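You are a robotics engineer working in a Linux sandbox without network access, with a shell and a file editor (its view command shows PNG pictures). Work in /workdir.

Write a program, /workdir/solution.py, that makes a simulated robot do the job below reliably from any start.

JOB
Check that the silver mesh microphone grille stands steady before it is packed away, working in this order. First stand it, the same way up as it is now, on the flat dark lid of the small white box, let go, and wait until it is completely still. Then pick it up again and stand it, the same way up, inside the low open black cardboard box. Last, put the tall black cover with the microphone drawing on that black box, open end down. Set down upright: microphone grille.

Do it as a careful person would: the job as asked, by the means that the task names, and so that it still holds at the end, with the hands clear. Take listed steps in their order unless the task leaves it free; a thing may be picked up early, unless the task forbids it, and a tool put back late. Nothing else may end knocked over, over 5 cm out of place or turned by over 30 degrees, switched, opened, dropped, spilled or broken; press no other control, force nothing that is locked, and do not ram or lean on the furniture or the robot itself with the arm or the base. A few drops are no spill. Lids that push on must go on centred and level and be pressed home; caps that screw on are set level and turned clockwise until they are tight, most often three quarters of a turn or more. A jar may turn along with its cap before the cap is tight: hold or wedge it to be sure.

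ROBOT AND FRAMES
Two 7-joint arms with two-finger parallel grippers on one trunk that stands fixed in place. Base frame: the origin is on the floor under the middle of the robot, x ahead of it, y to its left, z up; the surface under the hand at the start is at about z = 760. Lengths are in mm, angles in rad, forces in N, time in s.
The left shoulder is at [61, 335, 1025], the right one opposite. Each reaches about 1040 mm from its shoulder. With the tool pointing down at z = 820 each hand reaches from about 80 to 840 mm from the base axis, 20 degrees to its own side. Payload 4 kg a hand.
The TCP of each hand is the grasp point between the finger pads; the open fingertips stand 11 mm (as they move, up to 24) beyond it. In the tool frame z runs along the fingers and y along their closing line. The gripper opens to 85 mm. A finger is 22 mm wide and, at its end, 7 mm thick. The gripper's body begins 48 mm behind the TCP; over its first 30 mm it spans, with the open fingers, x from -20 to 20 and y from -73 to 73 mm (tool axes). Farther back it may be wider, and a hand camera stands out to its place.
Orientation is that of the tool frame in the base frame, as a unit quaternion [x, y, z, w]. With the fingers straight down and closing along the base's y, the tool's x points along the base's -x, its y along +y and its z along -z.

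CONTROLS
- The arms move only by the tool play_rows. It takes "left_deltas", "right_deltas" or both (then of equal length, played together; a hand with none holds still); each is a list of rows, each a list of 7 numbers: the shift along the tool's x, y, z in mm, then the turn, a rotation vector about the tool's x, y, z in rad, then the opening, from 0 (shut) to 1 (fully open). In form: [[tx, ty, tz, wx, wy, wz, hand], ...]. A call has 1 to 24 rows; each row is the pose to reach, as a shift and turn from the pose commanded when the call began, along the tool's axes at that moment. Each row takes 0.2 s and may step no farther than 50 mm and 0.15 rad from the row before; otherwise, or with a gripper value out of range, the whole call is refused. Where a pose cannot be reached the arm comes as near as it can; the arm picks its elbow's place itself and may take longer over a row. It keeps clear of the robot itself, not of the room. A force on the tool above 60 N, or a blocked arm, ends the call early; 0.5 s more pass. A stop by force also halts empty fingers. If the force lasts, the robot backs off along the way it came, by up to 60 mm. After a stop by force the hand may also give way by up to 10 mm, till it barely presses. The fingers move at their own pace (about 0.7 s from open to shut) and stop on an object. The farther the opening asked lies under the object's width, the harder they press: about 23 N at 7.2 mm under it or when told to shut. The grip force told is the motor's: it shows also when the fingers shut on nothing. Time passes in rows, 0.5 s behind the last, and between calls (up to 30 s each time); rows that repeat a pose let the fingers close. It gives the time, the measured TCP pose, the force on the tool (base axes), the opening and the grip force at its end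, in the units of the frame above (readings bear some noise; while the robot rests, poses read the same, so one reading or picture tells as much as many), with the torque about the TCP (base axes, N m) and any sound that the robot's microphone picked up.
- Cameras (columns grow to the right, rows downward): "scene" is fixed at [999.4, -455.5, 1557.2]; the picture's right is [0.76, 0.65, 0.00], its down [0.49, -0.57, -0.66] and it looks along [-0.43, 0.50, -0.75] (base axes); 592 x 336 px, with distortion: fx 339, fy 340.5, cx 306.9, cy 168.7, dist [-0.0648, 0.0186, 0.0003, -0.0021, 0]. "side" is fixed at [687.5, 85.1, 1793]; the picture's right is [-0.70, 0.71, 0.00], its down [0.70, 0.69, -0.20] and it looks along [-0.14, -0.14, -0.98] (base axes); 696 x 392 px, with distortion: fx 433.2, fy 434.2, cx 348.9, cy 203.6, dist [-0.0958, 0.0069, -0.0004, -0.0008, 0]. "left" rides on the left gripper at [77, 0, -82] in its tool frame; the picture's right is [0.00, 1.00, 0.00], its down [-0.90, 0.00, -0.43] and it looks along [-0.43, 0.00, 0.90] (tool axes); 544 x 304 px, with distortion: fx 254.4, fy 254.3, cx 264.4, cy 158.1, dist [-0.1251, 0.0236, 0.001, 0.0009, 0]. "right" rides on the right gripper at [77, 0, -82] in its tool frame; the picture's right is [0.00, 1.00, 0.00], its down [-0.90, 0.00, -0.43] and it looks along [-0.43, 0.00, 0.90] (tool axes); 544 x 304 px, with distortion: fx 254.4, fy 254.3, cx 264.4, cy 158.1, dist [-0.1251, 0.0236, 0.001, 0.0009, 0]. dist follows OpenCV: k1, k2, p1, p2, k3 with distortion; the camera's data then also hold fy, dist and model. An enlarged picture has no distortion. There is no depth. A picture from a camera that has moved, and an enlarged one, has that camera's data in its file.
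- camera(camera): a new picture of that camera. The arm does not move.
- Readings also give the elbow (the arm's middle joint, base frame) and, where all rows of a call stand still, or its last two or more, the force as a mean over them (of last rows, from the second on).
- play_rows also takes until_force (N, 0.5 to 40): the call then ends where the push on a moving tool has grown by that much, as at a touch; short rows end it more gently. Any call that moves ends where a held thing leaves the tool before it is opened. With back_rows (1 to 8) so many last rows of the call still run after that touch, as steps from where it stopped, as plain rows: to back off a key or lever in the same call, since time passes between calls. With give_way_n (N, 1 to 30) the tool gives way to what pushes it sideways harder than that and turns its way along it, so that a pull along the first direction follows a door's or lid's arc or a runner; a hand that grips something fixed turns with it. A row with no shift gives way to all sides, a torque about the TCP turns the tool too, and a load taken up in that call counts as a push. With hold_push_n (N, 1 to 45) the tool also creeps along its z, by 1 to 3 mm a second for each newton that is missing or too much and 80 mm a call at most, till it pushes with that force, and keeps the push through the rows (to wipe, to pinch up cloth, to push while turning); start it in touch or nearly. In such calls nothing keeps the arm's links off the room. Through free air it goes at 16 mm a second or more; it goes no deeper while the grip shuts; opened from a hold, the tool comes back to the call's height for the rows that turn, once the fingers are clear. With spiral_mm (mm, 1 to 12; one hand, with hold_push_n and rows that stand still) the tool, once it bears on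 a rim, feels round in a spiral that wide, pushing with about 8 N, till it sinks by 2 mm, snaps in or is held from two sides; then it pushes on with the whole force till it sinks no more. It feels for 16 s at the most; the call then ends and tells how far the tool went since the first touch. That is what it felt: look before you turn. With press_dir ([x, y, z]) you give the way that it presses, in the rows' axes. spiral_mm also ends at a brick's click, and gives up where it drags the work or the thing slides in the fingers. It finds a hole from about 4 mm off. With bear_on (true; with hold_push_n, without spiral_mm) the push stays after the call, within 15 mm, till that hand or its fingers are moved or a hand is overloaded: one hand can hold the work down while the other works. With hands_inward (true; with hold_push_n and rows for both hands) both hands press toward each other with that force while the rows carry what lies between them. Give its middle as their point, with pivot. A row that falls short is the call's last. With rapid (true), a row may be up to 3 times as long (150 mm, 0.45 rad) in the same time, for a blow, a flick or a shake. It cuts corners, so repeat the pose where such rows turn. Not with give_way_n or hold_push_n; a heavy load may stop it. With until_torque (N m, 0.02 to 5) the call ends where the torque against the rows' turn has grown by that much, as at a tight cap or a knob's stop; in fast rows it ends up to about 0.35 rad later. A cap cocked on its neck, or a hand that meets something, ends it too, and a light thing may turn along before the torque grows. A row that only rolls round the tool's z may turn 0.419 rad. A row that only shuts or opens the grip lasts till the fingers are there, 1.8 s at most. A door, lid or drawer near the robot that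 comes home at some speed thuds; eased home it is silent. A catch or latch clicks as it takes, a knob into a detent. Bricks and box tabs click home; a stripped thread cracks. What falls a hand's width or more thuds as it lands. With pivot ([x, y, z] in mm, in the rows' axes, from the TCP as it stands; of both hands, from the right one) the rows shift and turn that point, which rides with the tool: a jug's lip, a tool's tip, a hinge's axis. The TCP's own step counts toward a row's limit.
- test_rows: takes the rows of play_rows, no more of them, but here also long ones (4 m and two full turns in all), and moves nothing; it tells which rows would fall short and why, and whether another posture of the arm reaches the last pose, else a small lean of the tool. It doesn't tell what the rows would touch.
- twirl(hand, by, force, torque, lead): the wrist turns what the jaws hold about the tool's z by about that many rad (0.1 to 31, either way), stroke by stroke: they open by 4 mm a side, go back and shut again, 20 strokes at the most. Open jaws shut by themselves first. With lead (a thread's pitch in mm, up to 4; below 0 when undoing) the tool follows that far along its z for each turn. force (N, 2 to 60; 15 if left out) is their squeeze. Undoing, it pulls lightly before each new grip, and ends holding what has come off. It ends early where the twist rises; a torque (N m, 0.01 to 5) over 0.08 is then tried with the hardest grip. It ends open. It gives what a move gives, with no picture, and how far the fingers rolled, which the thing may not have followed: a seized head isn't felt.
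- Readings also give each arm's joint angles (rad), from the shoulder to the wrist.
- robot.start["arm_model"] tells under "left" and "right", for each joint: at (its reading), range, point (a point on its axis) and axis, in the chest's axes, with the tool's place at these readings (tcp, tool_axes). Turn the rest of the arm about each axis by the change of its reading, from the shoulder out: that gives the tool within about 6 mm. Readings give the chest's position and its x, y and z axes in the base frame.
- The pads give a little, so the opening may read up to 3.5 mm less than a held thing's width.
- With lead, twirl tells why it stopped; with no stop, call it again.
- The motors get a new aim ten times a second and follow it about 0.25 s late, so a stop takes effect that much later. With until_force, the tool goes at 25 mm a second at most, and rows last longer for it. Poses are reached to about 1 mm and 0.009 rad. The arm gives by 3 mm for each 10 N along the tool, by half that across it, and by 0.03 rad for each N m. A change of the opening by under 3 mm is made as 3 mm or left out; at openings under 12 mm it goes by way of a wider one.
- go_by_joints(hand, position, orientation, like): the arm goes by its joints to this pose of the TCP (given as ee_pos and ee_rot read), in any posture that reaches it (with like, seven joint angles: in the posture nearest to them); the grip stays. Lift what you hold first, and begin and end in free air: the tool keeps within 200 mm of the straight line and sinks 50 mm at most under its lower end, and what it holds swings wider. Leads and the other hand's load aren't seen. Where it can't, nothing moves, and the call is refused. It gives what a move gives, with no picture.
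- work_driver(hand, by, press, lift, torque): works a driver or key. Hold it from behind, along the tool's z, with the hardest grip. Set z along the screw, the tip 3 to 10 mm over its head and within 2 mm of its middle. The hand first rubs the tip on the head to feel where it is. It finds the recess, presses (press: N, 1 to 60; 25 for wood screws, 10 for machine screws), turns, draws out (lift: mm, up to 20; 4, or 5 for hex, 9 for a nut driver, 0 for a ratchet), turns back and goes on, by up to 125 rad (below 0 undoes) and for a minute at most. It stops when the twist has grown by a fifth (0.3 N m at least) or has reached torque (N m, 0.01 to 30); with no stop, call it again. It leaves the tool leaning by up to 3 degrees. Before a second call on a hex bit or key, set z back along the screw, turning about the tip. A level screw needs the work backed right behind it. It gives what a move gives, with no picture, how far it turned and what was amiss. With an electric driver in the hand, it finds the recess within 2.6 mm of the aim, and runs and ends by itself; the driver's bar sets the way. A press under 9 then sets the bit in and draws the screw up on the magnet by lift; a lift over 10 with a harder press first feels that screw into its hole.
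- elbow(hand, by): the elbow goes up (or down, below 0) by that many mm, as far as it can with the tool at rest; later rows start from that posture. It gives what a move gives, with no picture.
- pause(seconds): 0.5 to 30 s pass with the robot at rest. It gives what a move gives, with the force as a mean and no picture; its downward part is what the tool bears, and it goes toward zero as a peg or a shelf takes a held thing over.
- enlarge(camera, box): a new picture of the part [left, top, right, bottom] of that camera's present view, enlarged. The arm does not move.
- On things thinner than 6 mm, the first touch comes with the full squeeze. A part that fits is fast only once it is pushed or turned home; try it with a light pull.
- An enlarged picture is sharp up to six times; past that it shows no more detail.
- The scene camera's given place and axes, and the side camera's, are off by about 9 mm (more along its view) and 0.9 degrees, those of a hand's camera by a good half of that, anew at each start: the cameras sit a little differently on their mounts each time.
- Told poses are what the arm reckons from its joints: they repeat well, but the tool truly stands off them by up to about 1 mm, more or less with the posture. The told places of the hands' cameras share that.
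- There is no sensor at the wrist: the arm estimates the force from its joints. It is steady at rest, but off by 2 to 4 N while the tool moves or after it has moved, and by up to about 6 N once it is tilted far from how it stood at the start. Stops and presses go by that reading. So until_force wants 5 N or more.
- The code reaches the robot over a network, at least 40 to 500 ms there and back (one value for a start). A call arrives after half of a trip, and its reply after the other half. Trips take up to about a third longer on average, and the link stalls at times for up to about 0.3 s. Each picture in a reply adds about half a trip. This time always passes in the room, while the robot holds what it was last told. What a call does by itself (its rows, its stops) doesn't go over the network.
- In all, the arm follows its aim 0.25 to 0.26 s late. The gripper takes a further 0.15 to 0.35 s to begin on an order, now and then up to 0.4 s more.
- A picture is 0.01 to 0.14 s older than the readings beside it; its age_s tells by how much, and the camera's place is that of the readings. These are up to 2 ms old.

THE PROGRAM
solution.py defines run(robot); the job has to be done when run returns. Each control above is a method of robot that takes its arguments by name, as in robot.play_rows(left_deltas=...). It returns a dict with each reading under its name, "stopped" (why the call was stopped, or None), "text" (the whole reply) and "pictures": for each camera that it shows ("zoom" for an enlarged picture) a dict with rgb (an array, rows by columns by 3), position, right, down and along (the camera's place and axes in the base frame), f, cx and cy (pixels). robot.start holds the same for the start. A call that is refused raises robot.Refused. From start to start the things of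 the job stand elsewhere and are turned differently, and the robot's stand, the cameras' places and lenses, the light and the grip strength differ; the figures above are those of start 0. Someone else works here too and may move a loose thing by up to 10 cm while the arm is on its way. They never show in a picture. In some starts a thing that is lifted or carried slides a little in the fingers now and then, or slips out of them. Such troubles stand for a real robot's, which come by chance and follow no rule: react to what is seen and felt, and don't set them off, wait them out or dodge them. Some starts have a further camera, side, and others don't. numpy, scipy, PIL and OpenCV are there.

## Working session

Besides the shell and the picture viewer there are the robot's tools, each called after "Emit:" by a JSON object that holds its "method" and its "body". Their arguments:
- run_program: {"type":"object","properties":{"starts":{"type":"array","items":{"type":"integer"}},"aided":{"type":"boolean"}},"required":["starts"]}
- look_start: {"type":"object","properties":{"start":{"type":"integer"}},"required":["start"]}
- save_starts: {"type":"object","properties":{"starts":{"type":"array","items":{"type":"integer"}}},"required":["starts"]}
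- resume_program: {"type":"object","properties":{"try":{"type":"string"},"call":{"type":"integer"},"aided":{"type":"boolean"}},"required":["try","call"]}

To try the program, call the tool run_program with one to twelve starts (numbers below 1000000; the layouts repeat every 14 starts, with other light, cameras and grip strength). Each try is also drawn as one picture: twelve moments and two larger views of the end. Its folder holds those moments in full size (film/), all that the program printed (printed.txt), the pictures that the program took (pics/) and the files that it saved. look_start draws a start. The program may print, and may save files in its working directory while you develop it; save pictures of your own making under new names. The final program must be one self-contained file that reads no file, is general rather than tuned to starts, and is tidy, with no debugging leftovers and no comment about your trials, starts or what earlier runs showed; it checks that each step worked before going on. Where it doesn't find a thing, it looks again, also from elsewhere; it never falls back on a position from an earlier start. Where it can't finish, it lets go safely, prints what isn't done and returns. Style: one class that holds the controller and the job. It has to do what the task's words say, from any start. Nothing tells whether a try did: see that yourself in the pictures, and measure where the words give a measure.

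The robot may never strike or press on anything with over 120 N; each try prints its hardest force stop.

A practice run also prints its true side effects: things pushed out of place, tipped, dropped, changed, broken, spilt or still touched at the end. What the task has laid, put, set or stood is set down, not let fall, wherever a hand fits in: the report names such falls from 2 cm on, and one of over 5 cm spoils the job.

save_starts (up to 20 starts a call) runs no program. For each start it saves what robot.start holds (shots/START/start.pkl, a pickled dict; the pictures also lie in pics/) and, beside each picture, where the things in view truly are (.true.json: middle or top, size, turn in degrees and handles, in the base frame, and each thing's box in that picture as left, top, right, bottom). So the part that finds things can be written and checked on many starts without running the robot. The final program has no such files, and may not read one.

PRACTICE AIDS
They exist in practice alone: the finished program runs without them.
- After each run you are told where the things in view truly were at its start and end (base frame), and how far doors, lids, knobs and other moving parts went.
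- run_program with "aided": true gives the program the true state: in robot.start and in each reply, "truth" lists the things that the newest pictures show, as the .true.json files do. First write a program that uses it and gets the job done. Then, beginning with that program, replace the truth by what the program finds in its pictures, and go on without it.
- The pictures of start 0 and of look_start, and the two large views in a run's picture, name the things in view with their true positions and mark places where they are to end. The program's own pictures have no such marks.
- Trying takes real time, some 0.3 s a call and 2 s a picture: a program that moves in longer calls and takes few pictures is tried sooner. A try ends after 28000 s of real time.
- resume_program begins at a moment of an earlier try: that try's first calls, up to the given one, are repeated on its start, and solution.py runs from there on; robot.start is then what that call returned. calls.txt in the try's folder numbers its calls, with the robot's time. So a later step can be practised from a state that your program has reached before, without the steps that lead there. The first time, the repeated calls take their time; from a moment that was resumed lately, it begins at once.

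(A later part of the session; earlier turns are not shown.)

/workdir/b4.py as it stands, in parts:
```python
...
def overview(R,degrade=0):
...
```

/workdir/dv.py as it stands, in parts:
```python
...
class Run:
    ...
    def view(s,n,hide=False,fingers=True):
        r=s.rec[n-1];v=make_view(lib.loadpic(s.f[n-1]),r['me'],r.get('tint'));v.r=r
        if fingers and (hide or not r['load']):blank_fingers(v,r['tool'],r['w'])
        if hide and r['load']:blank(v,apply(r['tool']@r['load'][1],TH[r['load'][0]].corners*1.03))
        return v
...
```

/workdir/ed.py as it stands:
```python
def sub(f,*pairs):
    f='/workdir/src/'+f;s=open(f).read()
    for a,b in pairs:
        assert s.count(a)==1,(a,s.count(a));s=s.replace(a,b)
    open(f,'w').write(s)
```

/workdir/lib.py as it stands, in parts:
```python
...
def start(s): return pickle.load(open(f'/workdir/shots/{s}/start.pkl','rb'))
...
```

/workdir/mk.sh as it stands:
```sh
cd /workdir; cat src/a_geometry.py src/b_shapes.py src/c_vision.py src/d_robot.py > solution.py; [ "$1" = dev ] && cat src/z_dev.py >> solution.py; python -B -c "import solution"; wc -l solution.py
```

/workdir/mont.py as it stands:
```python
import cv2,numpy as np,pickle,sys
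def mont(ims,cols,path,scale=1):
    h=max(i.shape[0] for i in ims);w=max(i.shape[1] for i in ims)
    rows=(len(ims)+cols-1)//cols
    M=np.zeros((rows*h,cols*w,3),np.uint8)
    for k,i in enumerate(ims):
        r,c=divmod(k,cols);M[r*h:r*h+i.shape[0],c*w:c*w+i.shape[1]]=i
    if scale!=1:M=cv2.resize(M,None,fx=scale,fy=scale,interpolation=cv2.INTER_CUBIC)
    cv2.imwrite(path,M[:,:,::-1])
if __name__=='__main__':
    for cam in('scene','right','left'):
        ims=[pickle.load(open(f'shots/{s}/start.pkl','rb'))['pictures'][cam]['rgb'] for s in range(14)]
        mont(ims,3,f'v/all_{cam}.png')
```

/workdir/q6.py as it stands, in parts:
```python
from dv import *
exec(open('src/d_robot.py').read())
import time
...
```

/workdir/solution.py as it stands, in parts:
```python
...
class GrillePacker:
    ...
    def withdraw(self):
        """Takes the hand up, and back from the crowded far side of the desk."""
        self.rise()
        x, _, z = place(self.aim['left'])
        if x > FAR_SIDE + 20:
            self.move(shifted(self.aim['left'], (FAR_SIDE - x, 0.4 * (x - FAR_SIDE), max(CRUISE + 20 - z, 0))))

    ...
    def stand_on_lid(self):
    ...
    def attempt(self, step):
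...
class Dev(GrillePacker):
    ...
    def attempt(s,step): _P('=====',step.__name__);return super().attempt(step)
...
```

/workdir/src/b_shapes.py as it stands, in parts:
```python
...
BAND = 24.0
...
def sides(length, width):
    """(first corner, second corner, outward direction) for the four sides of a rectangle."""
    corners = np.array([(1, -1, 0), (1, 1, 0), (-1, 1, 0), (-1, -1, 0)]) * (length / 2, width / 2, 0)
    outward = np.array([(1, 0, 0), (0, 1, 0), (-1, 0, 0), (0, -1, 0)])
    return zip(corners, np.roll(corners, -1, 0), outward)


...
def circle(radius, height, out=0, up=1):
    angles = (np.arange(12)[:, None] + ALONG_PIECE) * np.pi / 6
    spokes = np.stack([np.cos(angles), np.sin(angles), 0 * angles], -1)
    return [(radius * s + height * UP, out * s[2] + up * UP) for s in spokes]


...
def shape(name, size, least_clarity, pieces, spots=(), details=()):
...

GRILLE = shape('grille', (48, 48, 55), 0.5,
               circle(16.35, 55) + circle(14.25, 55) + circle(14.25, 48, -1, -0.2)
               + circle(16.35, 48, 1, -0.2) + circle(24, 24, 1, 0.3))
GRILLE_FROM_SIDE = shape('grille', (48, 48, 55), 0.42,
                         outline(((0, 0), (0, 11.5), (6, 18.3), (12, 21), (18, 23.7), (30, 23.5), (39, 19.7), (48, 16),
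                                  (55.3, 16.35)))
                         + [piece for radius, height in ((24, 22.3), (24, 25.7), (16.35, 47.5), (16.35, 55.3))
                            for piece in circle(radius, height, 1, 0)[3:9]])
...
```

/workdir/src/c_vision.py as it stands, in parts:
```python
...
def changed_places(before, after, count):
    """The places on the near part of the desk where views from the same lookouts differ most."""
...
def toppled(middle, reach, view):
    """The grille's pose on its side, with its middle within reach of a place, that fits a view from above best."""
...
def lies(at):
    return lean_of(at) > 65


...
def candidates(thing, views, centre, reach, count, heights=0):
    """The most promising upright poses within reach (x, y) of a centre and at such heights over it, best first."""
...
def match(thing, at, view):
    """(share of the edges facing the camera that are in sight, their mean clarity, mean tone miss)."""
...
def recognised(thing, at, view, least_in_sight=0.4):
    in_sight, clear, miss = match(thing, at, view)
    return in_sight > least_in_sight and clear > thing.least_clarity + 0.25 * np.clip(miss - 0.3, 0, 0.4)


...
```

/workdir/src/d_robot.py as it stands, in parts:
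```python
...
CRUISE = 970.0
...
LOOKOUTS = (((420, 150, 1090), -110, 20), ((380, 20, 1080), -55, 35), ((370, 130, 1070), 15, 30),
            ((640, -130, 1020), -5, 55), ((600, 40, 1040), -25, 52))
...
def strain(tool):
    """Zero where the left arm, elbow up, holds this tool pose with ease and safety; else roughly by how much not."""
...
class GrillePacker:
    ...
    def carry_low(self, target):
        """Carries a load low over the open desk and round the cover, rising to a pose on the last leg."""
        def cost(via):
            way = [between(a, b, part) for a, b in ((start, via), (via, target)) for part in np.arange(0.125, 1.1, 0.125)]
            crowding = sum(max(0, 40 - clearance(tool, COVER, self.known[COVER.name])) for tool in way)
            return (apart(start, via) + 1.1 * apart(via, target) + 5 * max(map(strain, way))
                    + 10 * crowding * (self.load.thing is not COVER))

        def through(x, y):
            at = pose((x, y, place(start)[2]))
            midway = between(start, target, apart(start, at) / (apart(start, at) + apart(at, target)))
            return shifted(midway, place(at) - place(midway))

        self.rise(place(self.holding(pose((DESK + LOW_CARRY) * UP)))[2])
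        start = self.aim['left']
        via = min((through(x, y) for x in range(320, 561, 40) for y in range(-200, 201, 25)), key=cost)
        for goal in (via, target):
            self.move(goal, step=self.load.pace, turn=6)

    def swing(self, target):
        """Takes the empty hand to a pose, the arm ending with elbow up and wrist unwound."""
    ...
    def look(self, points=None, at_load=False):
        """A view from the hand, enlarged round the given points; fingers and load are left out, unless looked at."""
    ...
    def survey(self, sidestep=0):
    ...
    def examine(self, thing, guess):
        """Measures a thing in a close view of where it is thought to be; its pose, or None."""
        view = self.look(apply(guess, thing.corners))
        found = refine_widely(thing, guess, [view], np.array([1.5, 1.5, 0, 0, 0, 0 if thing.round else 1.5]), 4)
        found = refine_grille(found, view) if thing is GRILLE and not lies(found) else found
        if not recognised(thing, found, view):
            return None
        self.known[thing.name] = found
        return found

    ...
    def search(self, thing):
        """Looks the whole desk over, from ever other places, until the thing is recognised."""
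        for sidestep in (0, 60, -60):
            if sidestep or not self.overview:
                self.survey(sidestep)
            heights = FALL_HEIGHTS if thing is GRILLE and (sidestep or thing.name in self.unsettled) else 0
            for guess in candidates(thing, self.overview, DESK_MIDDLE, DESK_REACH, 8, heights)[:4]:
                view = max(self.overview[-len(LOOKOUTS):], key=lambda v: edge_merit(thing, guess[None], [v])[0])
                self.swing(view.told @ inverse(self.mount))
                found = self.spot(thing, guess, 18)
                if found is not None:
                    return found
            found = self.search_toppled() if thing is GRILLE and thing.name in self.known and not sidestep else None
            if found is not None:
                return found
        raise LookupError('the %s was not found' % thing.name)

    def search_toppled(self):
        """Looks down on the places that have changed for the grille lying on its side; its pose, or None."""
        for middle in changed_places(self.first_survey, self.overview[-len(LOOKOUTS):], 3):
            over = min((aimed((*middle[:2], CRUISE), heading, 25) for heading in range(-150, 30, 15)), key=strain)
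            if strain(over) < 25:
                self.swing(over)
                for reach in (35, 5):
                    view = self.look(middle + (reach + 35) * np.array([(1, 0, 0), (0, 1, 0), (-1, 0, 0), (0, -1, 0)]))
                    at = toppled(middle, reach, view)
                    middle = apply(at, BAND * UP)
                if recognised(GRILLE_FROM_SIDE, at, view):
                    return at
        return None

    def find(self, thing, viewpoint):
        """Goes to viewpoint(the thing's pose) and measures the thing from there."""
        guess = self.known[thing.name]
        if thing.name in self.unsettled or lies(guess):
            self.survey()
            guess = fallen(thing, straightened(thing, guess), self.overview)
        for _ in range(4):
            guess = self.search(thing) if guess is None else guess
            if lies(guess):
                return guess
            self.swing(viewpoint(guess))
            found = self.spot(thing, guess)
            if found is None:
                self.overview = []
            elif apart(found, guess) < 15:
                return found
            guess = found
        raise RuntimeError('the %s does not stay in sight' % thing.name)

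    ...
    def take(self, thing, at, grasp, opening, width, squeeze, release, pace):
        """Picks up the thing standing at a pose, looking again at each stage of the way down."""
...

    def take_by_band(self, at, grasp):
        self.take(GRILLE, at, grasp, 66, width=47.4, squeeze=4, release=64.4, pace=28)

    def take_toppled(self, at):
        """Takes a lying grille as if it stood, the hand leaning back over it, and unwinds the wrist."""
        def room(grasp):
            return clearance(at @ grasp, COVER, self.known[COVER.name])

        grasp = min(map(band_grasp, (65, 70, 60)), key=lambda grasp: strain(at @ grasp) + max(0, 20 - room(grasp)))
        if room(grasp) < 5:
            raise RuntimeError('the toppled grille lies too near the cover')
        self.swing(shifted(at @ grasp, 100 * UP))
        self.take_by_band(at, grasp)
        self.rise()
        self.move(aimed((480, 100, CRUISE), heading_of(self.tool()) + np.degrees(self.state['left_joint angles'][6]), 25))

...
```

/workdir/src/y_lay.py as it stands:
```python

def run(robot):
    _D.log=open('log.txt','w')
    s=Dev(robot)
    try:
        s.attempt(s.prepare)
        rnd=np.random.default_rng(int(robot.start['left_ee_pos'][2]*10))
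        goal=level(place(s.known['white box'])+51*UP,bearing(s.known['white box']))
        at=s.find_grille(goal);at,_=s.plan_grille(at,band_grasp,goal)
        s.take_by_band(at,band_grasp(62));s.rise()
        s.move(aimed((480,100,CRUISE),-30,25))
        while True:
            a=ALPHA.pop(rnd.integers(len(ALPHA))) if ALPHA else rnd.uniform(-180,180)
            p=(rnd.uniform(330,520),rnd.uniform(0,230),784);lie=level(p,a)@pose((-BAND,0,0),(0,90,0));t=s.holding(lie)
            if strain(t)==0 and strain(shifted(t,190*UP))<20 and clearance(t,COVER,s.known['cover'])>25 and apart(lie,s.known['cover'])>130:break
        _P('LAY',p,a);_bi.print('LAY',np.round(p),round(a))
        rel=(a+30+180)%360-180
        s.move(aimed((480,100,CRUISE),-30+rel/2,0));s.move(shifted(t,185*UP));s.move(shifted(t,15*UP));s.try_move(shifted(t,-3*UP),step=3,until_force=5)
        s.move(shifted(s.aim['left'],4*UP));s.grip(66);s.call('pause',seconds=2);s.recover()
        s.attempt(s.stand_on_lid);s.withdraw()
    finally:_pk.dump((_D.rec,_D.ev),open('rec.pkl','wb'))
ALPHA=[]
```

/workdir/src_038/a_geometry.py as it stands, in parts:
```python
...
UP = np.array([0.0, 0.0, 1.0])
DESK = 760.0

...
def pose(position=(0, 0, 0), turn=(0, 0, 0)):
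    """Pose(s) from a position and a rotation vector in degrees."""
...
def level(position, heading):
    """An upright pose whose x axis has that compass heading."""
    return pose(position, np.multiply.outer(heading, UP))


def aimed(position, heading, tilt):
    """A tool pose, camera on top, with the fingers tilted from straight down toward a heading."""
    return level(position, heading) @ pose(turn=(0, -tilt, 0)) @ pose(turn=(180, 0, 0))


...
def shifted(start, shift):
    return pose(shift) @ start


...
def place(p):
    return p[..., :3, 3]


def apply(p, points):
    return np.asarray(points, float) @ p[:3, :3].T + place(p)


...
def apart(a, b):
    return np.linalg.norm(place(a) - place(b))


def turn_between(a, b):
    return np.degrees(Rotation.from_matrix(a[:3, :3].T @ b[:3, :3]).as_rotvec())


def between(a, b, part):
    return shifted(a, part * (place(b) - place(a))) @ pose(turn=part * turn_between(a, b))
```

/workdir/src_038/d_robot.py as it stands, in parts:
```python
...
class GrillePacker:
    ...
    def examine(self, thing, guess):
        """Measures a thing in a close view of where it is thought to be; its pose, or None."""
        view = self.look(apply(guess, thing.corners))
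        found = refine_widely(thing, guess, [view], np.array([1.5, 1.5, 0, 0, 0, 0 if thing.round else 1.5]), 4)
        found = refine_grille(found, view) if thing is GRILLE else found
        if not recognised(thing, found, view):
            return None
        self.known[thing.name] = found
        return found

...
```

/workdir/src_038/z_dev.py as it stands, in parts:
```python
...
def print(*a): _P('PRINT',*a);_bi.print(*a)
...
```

View /workdir/v/a.png

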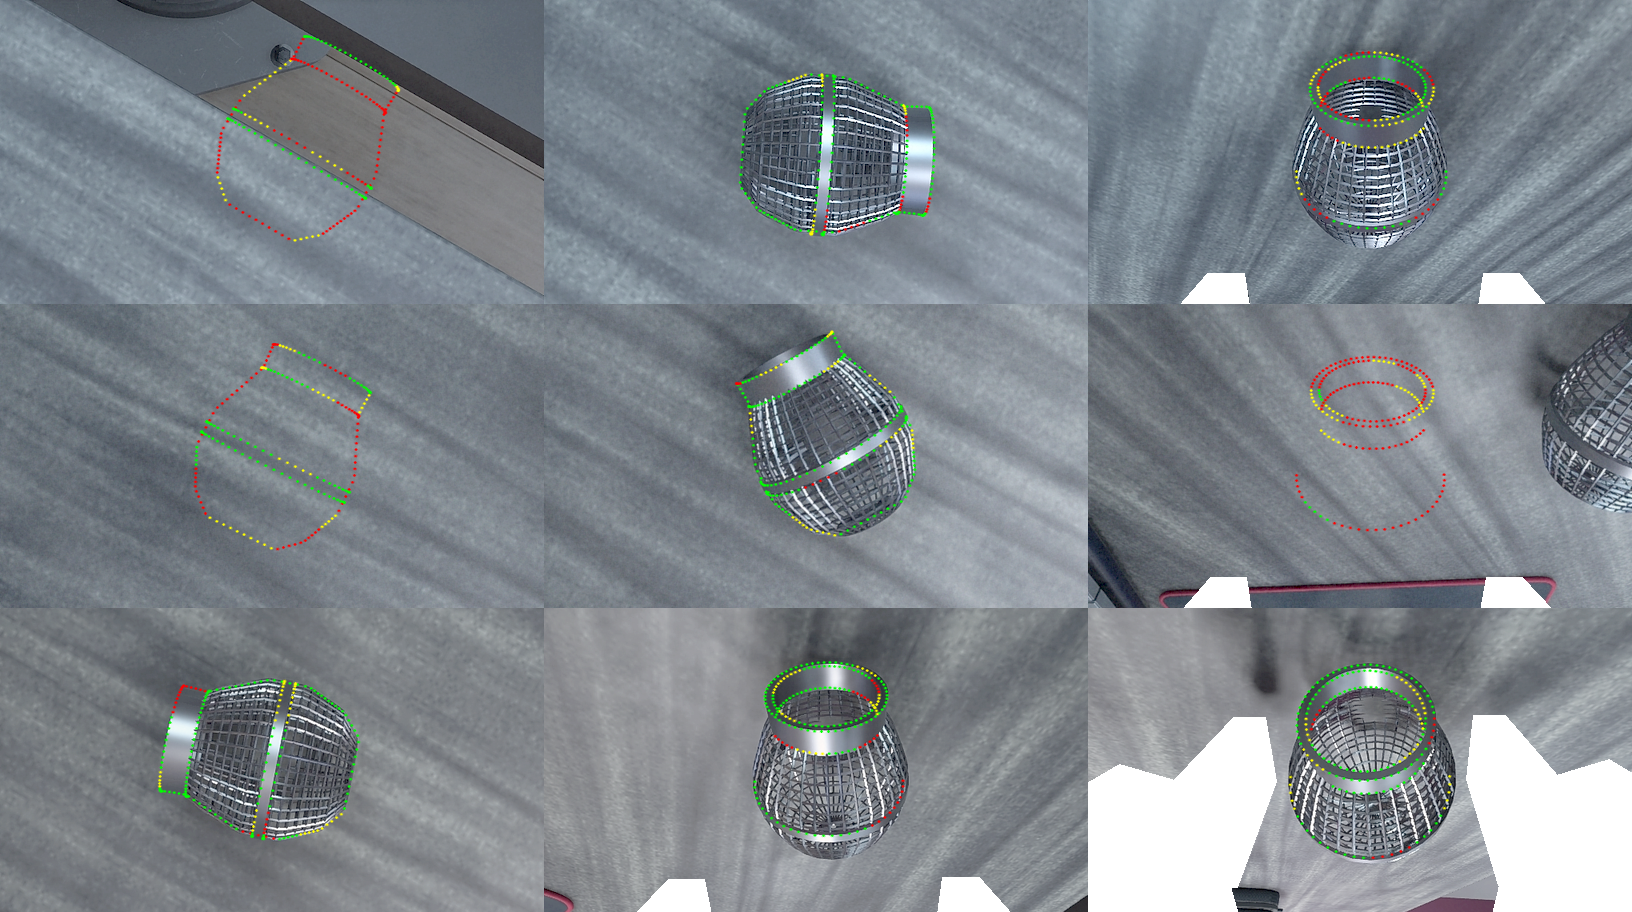

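```bash
cd /workdir; cat > q8.py <<'E'
from dv import *
for name,ns in(('039_start2',(52,54,89,91,200,202)),('039_start9',(52,54,89)),('039_start1',(52,54)),('039_start5',(52,54))):
    R=Run(name)
    for n in ns:
        v=R.view(n);e=[e for e in R.ev if e['pic']==n+1][0];m=apply(e['at'],BAND*UP)+(8,-11,0)
        at=toppled(m,35,v);st=candidates(GRILLE,[v],m-BAND*UP,(36,36),3)[0]
        print(name,n,e['ok'],'d',apply(at,BAND*UP)-apply(e['at'],BAND*UP),np.linalg.norm(turn_between(at,e['at'])).round(1),'side %.2f standing %.2f'%(match(GRILLE_FROM_SIDE,at,v)[1],match(GRILLE,st,v)[1]))
for k in range(54,66):
    R=Run('038_start%d'%k);e=[e for e in R.ev if e['thing']=='grille' and e['ok']][0];v=R.view(e['pic']);m=apply(e['at'],BAND*UP)
    at=toppled(m,20,v);print(k,'upright: side %.2f standing %.2f'%(match(GRILLE_FROM_SIDE,at,v)[1],e['m'][1]))
E
python q8.py
```

```text
039_start2 52 False d [-22.36 -42.37   0.  ] 180.0 side 0.45 standing 0.29
039_start2 54 True d [-0.29 -0.29  0.  ] 0.5 side 0.59 standing 0.35
039_start2 89 False d [ -2.77 -28.07   0.  ] 4.7 side 0.42 standing 0.26
039_start2 91 True d [-0.35 -0.17  0.  ] 0.6 side 0.58 standing 0.36
039_start2 200 False d [-0.17 -0.21  0.  ] 0.1 side 0.40 standing 0.27
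039_start2 202 True d [-0.19 -0.15  0.  ] 0.9 side 0.58 standing 0.36
039_start9 52 False d [ 0.45 -3.08  0.  ] 0.2 side 0.40 standing 0.29
039_start9 54 True d [ 4.5  -2.65  0.  ] 2.5 side 0.49 standing 0.27
039_start9 89 True d [-0.29  0.02  0.  ] 0.2 side 0.53 standing 0.28
039_start1 52 False d [23.08 19.35  0.  ] 79.5 side 0.52 standing 0.34
039_start1 54 True d [-0.03 -0.42  0.  ] 0.8 side 0.52 standing 0.36
039_start5 52 False d [ 0.59 -7.08  0.  ] 5.3 side 0.39 standing 0.23
039_start5 54 True d [ 0.04 -0.12  0.  ] 0.6 side 0.53 standing 0.38
54 upright: side 0.46 standing 0.80
55 upright: side 0.42 standing 0.75
56 upright: side 0.43 standing 0.76
57 upright: side 0.43 standing 0.77
58 upright: side 0.39 standing 0.66
59 upright: side 0.43 standing 0.72
60 upright: side 0.44 standing 0.79
61 upright: side 0.40 standing 0.75
62 upright: side 0.44 standing 0.77
63 upright: side 0.43 standing 0.77
64 upright: side 0.46 standing 0.70
65 upright: side 0.45 standing 0.71
```

```bash
cd /workdir; python - <<'E'
from ed import sub
s=open('src/d_robot.py').read()
a=s.index('    def search_toppled');b=s.index('    def find(self')
s=s[:a]+'''    def search_changes(self):
        """Looks down on the places that have changed for the grille, standing or on its side; its pose, or None."""
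        best, clearest = None, 0
        for middle in changed_places(self.first_survey, self.overview[-len(LOOKOUTS):], 3):
            over = min((aimed((*middle[:2], CRUISE), heading, 25) for heading in range(-150, 30, 15)), key=strain)
            if strain(over) > 25:
                continue
            self.swing(over)
            view = self.look(middle + 70 * COMPASS)
            standing = self.examine(GRILLE, candidates(GRILLE, [view], middle - BAND * UP, (36, 36), 3)[0])
            if standing is not None:
                return standing
            middle = apply(toppled(middle, 35, view), BAND * UP)
            view = self.look(middle + 42 * COMPASS)
            lying = toppled(middle, 7.5, view)
            clear = match(GRILLE_FROM_SIDE, lying, view)[1]
            if recognised(GRILLE_FROM_SIDE, lying, view) and clear > clearest:
                best, clearest = lying, clear
        return best

'''+s[b:]
open('src/d_robot.py','w').write(s)
sub('d_robot.py',
("""            found = self.search_toppled() if thing is GRILLE and thing.name in self.known and not sidestep else None
            if found is not None:
                return found
""",""),
("""                self.survey(sidestep)
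""","""                self.survey(sidestep)
            found = self.search_changes() if thing is GRILLE and thing.name in self.known and not sidestep else None
            if found is not None:
                return found
"""),
("if thing is GRILLE and not lies(found) else found","if thing is GRILLE else found"),
("""    def take_by_band(self, at, grasp):
        self.take(GRILLE, at, grasp,""","""    def take_by_band(self, at, grasp, thing=GRILLE):
        self.take(thing, at, grasp,"""),
("self.take_by_band(at, grasp)","self.take_by_band(at, grasp, TOPPLED_GRILLE)"),
("""        def through(x, y):
            at = pose((x, y, place(start)[2]))
            midway = between(start, target, apart(start, at) / (apart(start, at) + apart(at, target)))
            return shifted(midway, place(at) - place(midway))
""","""        def through(x, y, turn):
            at = level((x, y, place(start)[2]), turn)
            midway = between(start, target, apart(start, at) / (apart(start, at) + apart(at, target)))
            return at @ shifted(midway, -place(midway))
"""),
("via = min((through(x, y) for x in range(320, 561, 40) for y in range(-200, 201, 25)), key=cost)",
 "via = min((through(*option) for option in product(range(320, 561, 40), range(-200, 226, 25), (0, -25))), key=cost)"))
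sub('a_geometry.py',("DESK = 760.0","COMPASS = np.array([(1, 0, 0), (0, 1, 0), (-1, 0, 0), (0, -1, 0)])\nDESK = 760.0"))
sub('b_shapes.py',("""    outward = np.array([(1, 0, 0), (0, 1, 0), (-1, 0, 0), (0, -1, 0)])
    return zip(corners, np.roll(corners, -1, 0), outward)""","    return zip(corners, np.roll(corners, -1, 0), COMPASS)"),
("""GRILLE = shape('grille', (48, 48, 55), 0.5,
               circle(16.35, 55) + circle(14.25, 55) + circle(14.25, 48, -1, -0.2)
               + circle(16.35, 48, 1, -0.2) + circle(24, 24, 1, 0.3))
GRILLE_FROM_SIDE = shape('grille', (48, 48, 55), 0.42,""","""GRILLE_RINGS = (circle(16.35, 55) + circle(14.25, 55) + circle(14.25, 48, -1, -0.2) + circle(16.35, 48, 1, -0.2)
                + circle(24, BAND, 1, 0.3))
GRILLE = shape('grille', (48, 48, 55), 0.5, GRILLE_RINGS)
TOPPLED_GRILLE = shape('grille', GRILLE.size, 0.32, GRILLE_RINGS)  # its collar gets little light
GRILLE_FROM_SIDE = shape('grille', GRILLE.size, 0.47,"""))
E
python q6.py
```

```text
0 via [480.    50.   822.99] clear 32 grille 28 strain 0 t 0.4 start clear 32
1 via [560.   -50.   822.99] clear 104 grille 113 strain 0 t 0.4 start clear 196
2 via [560.    50.   822.99] clear 73 grille 92 strain 0 t 0.4 start clear 270
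3 via [560.    25.   822.99] clear 80 grille 132 strain 0 t 0.4 start clear 89
4 via [560.     0.   822.35] clear 70 grille 82 strain 6 t 0.4 start clear 180
5 via [560.    25.   822.99] clear 92 grille 104 strain 0 t 0.4 start clear 223
6 via [360.   -50.   822.99] clear 41 grille 34 strain 0 t 0.4 start clear 45
7 via [560.    75.   822.99] clear 48 grille 57 strain 0 t 0.4 start clear 67
8 via [560.   225.   822.99] clear 19 grille 53 strain 0 t 0.4 start clear 200
9 via [560.    75.   822.99] clear 110 grille 139 strain 0 t 0.4 start clear 230
10 via [560.    50.   822.99] clear 38 grille 55 strain 0 t 0.4 start clear 97
11 via [480.   225.   822.99] clear 28 grille 47 strain 0 t 0.4 start clear 31
12 via [560.   100.   822.99] clear 76 grille 89 strain 0 t 0.4 start clear 190
13 via [560.     0.   822.99] clear 40 grille 35 strain 0 t 0.4 start clear 111
```

View /workdir/v/a.png

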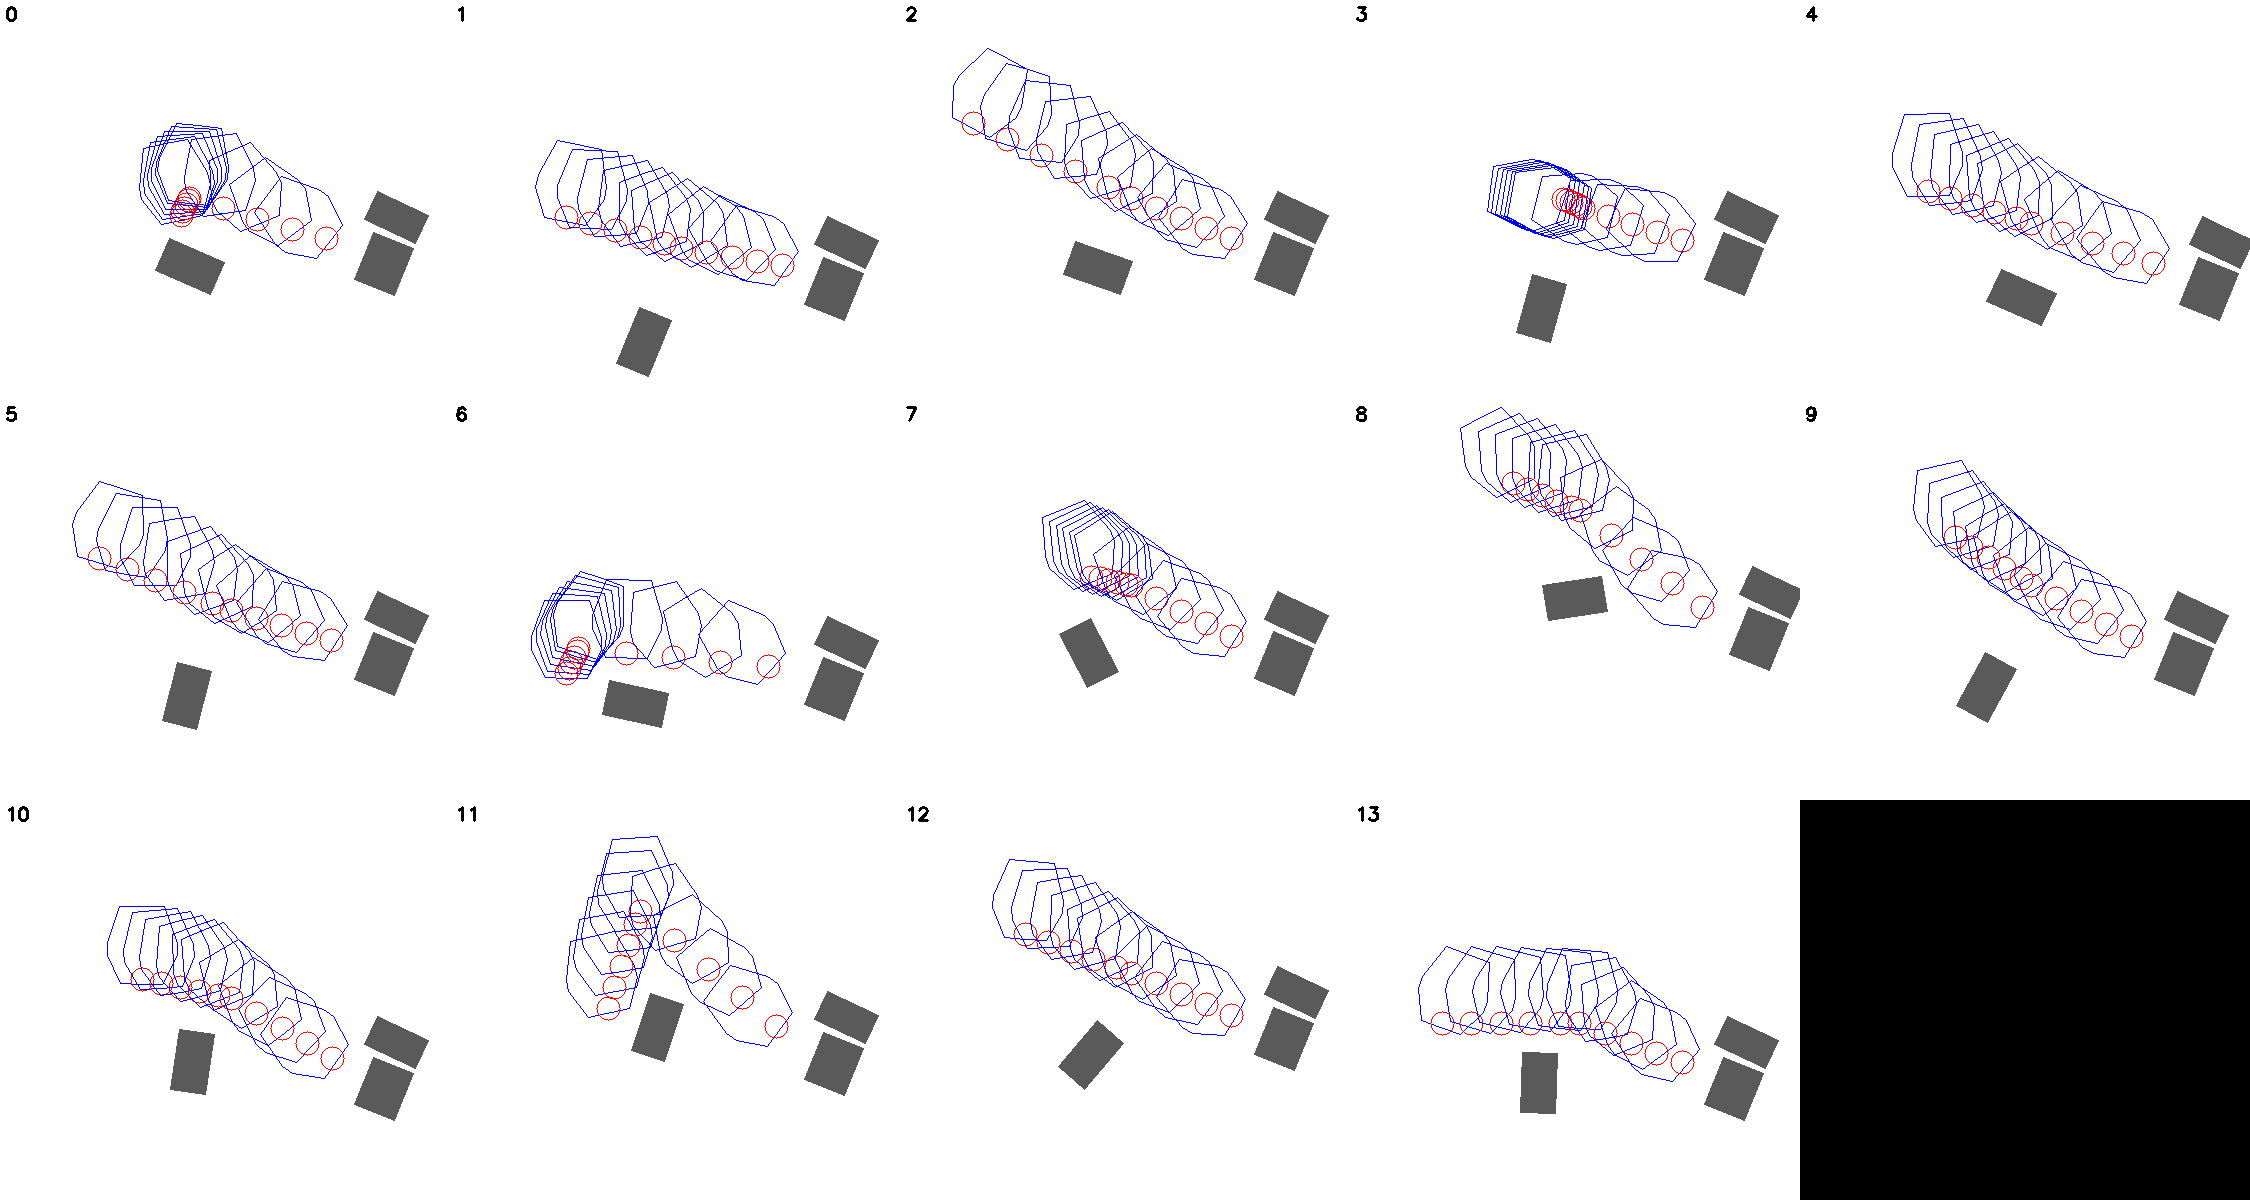

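```bash
cd /workdir; python - <<'E'
import pickle
Z={k:pickle.load(open(f'shots/{k}/start.pkl','rb'))['left_ee_pos'] for k in(2,3,12)};print(Z)
s=open('src/y_lay.py').read()
s=s.replace("def run(robot):","_normal=run\ndef run(robot):\n    if list(robot.start['left_ee_pos']) not in LAYS:return _normal(robot)\n    ALPHA.extend(LAYS_A[LAYS.index(list(robot.start['left_ee_pos']))])")
s=s.replace("s.attempt(s.stand_on_lid);s.withdraw()","s.stand_on_lid();s.withdraw()")
s+="LAYS=%s\nLAYS_A=[[116]*30,[155]*30,[30]*30]\n"%[list(map(float,v)) for v in Z.values()]
open('y_lay2.py','w').write(s)
E
sh mk.sh dev; cat y_lay2.py >> solution.py; python -B -c "import solution"
```

```text
{2: [430.1, 163.3, 1132.4], 3: [441.0, 130.2, 1047.4], 12: [487.9, 238.3, 1039.7]}
1205 solution.py
```

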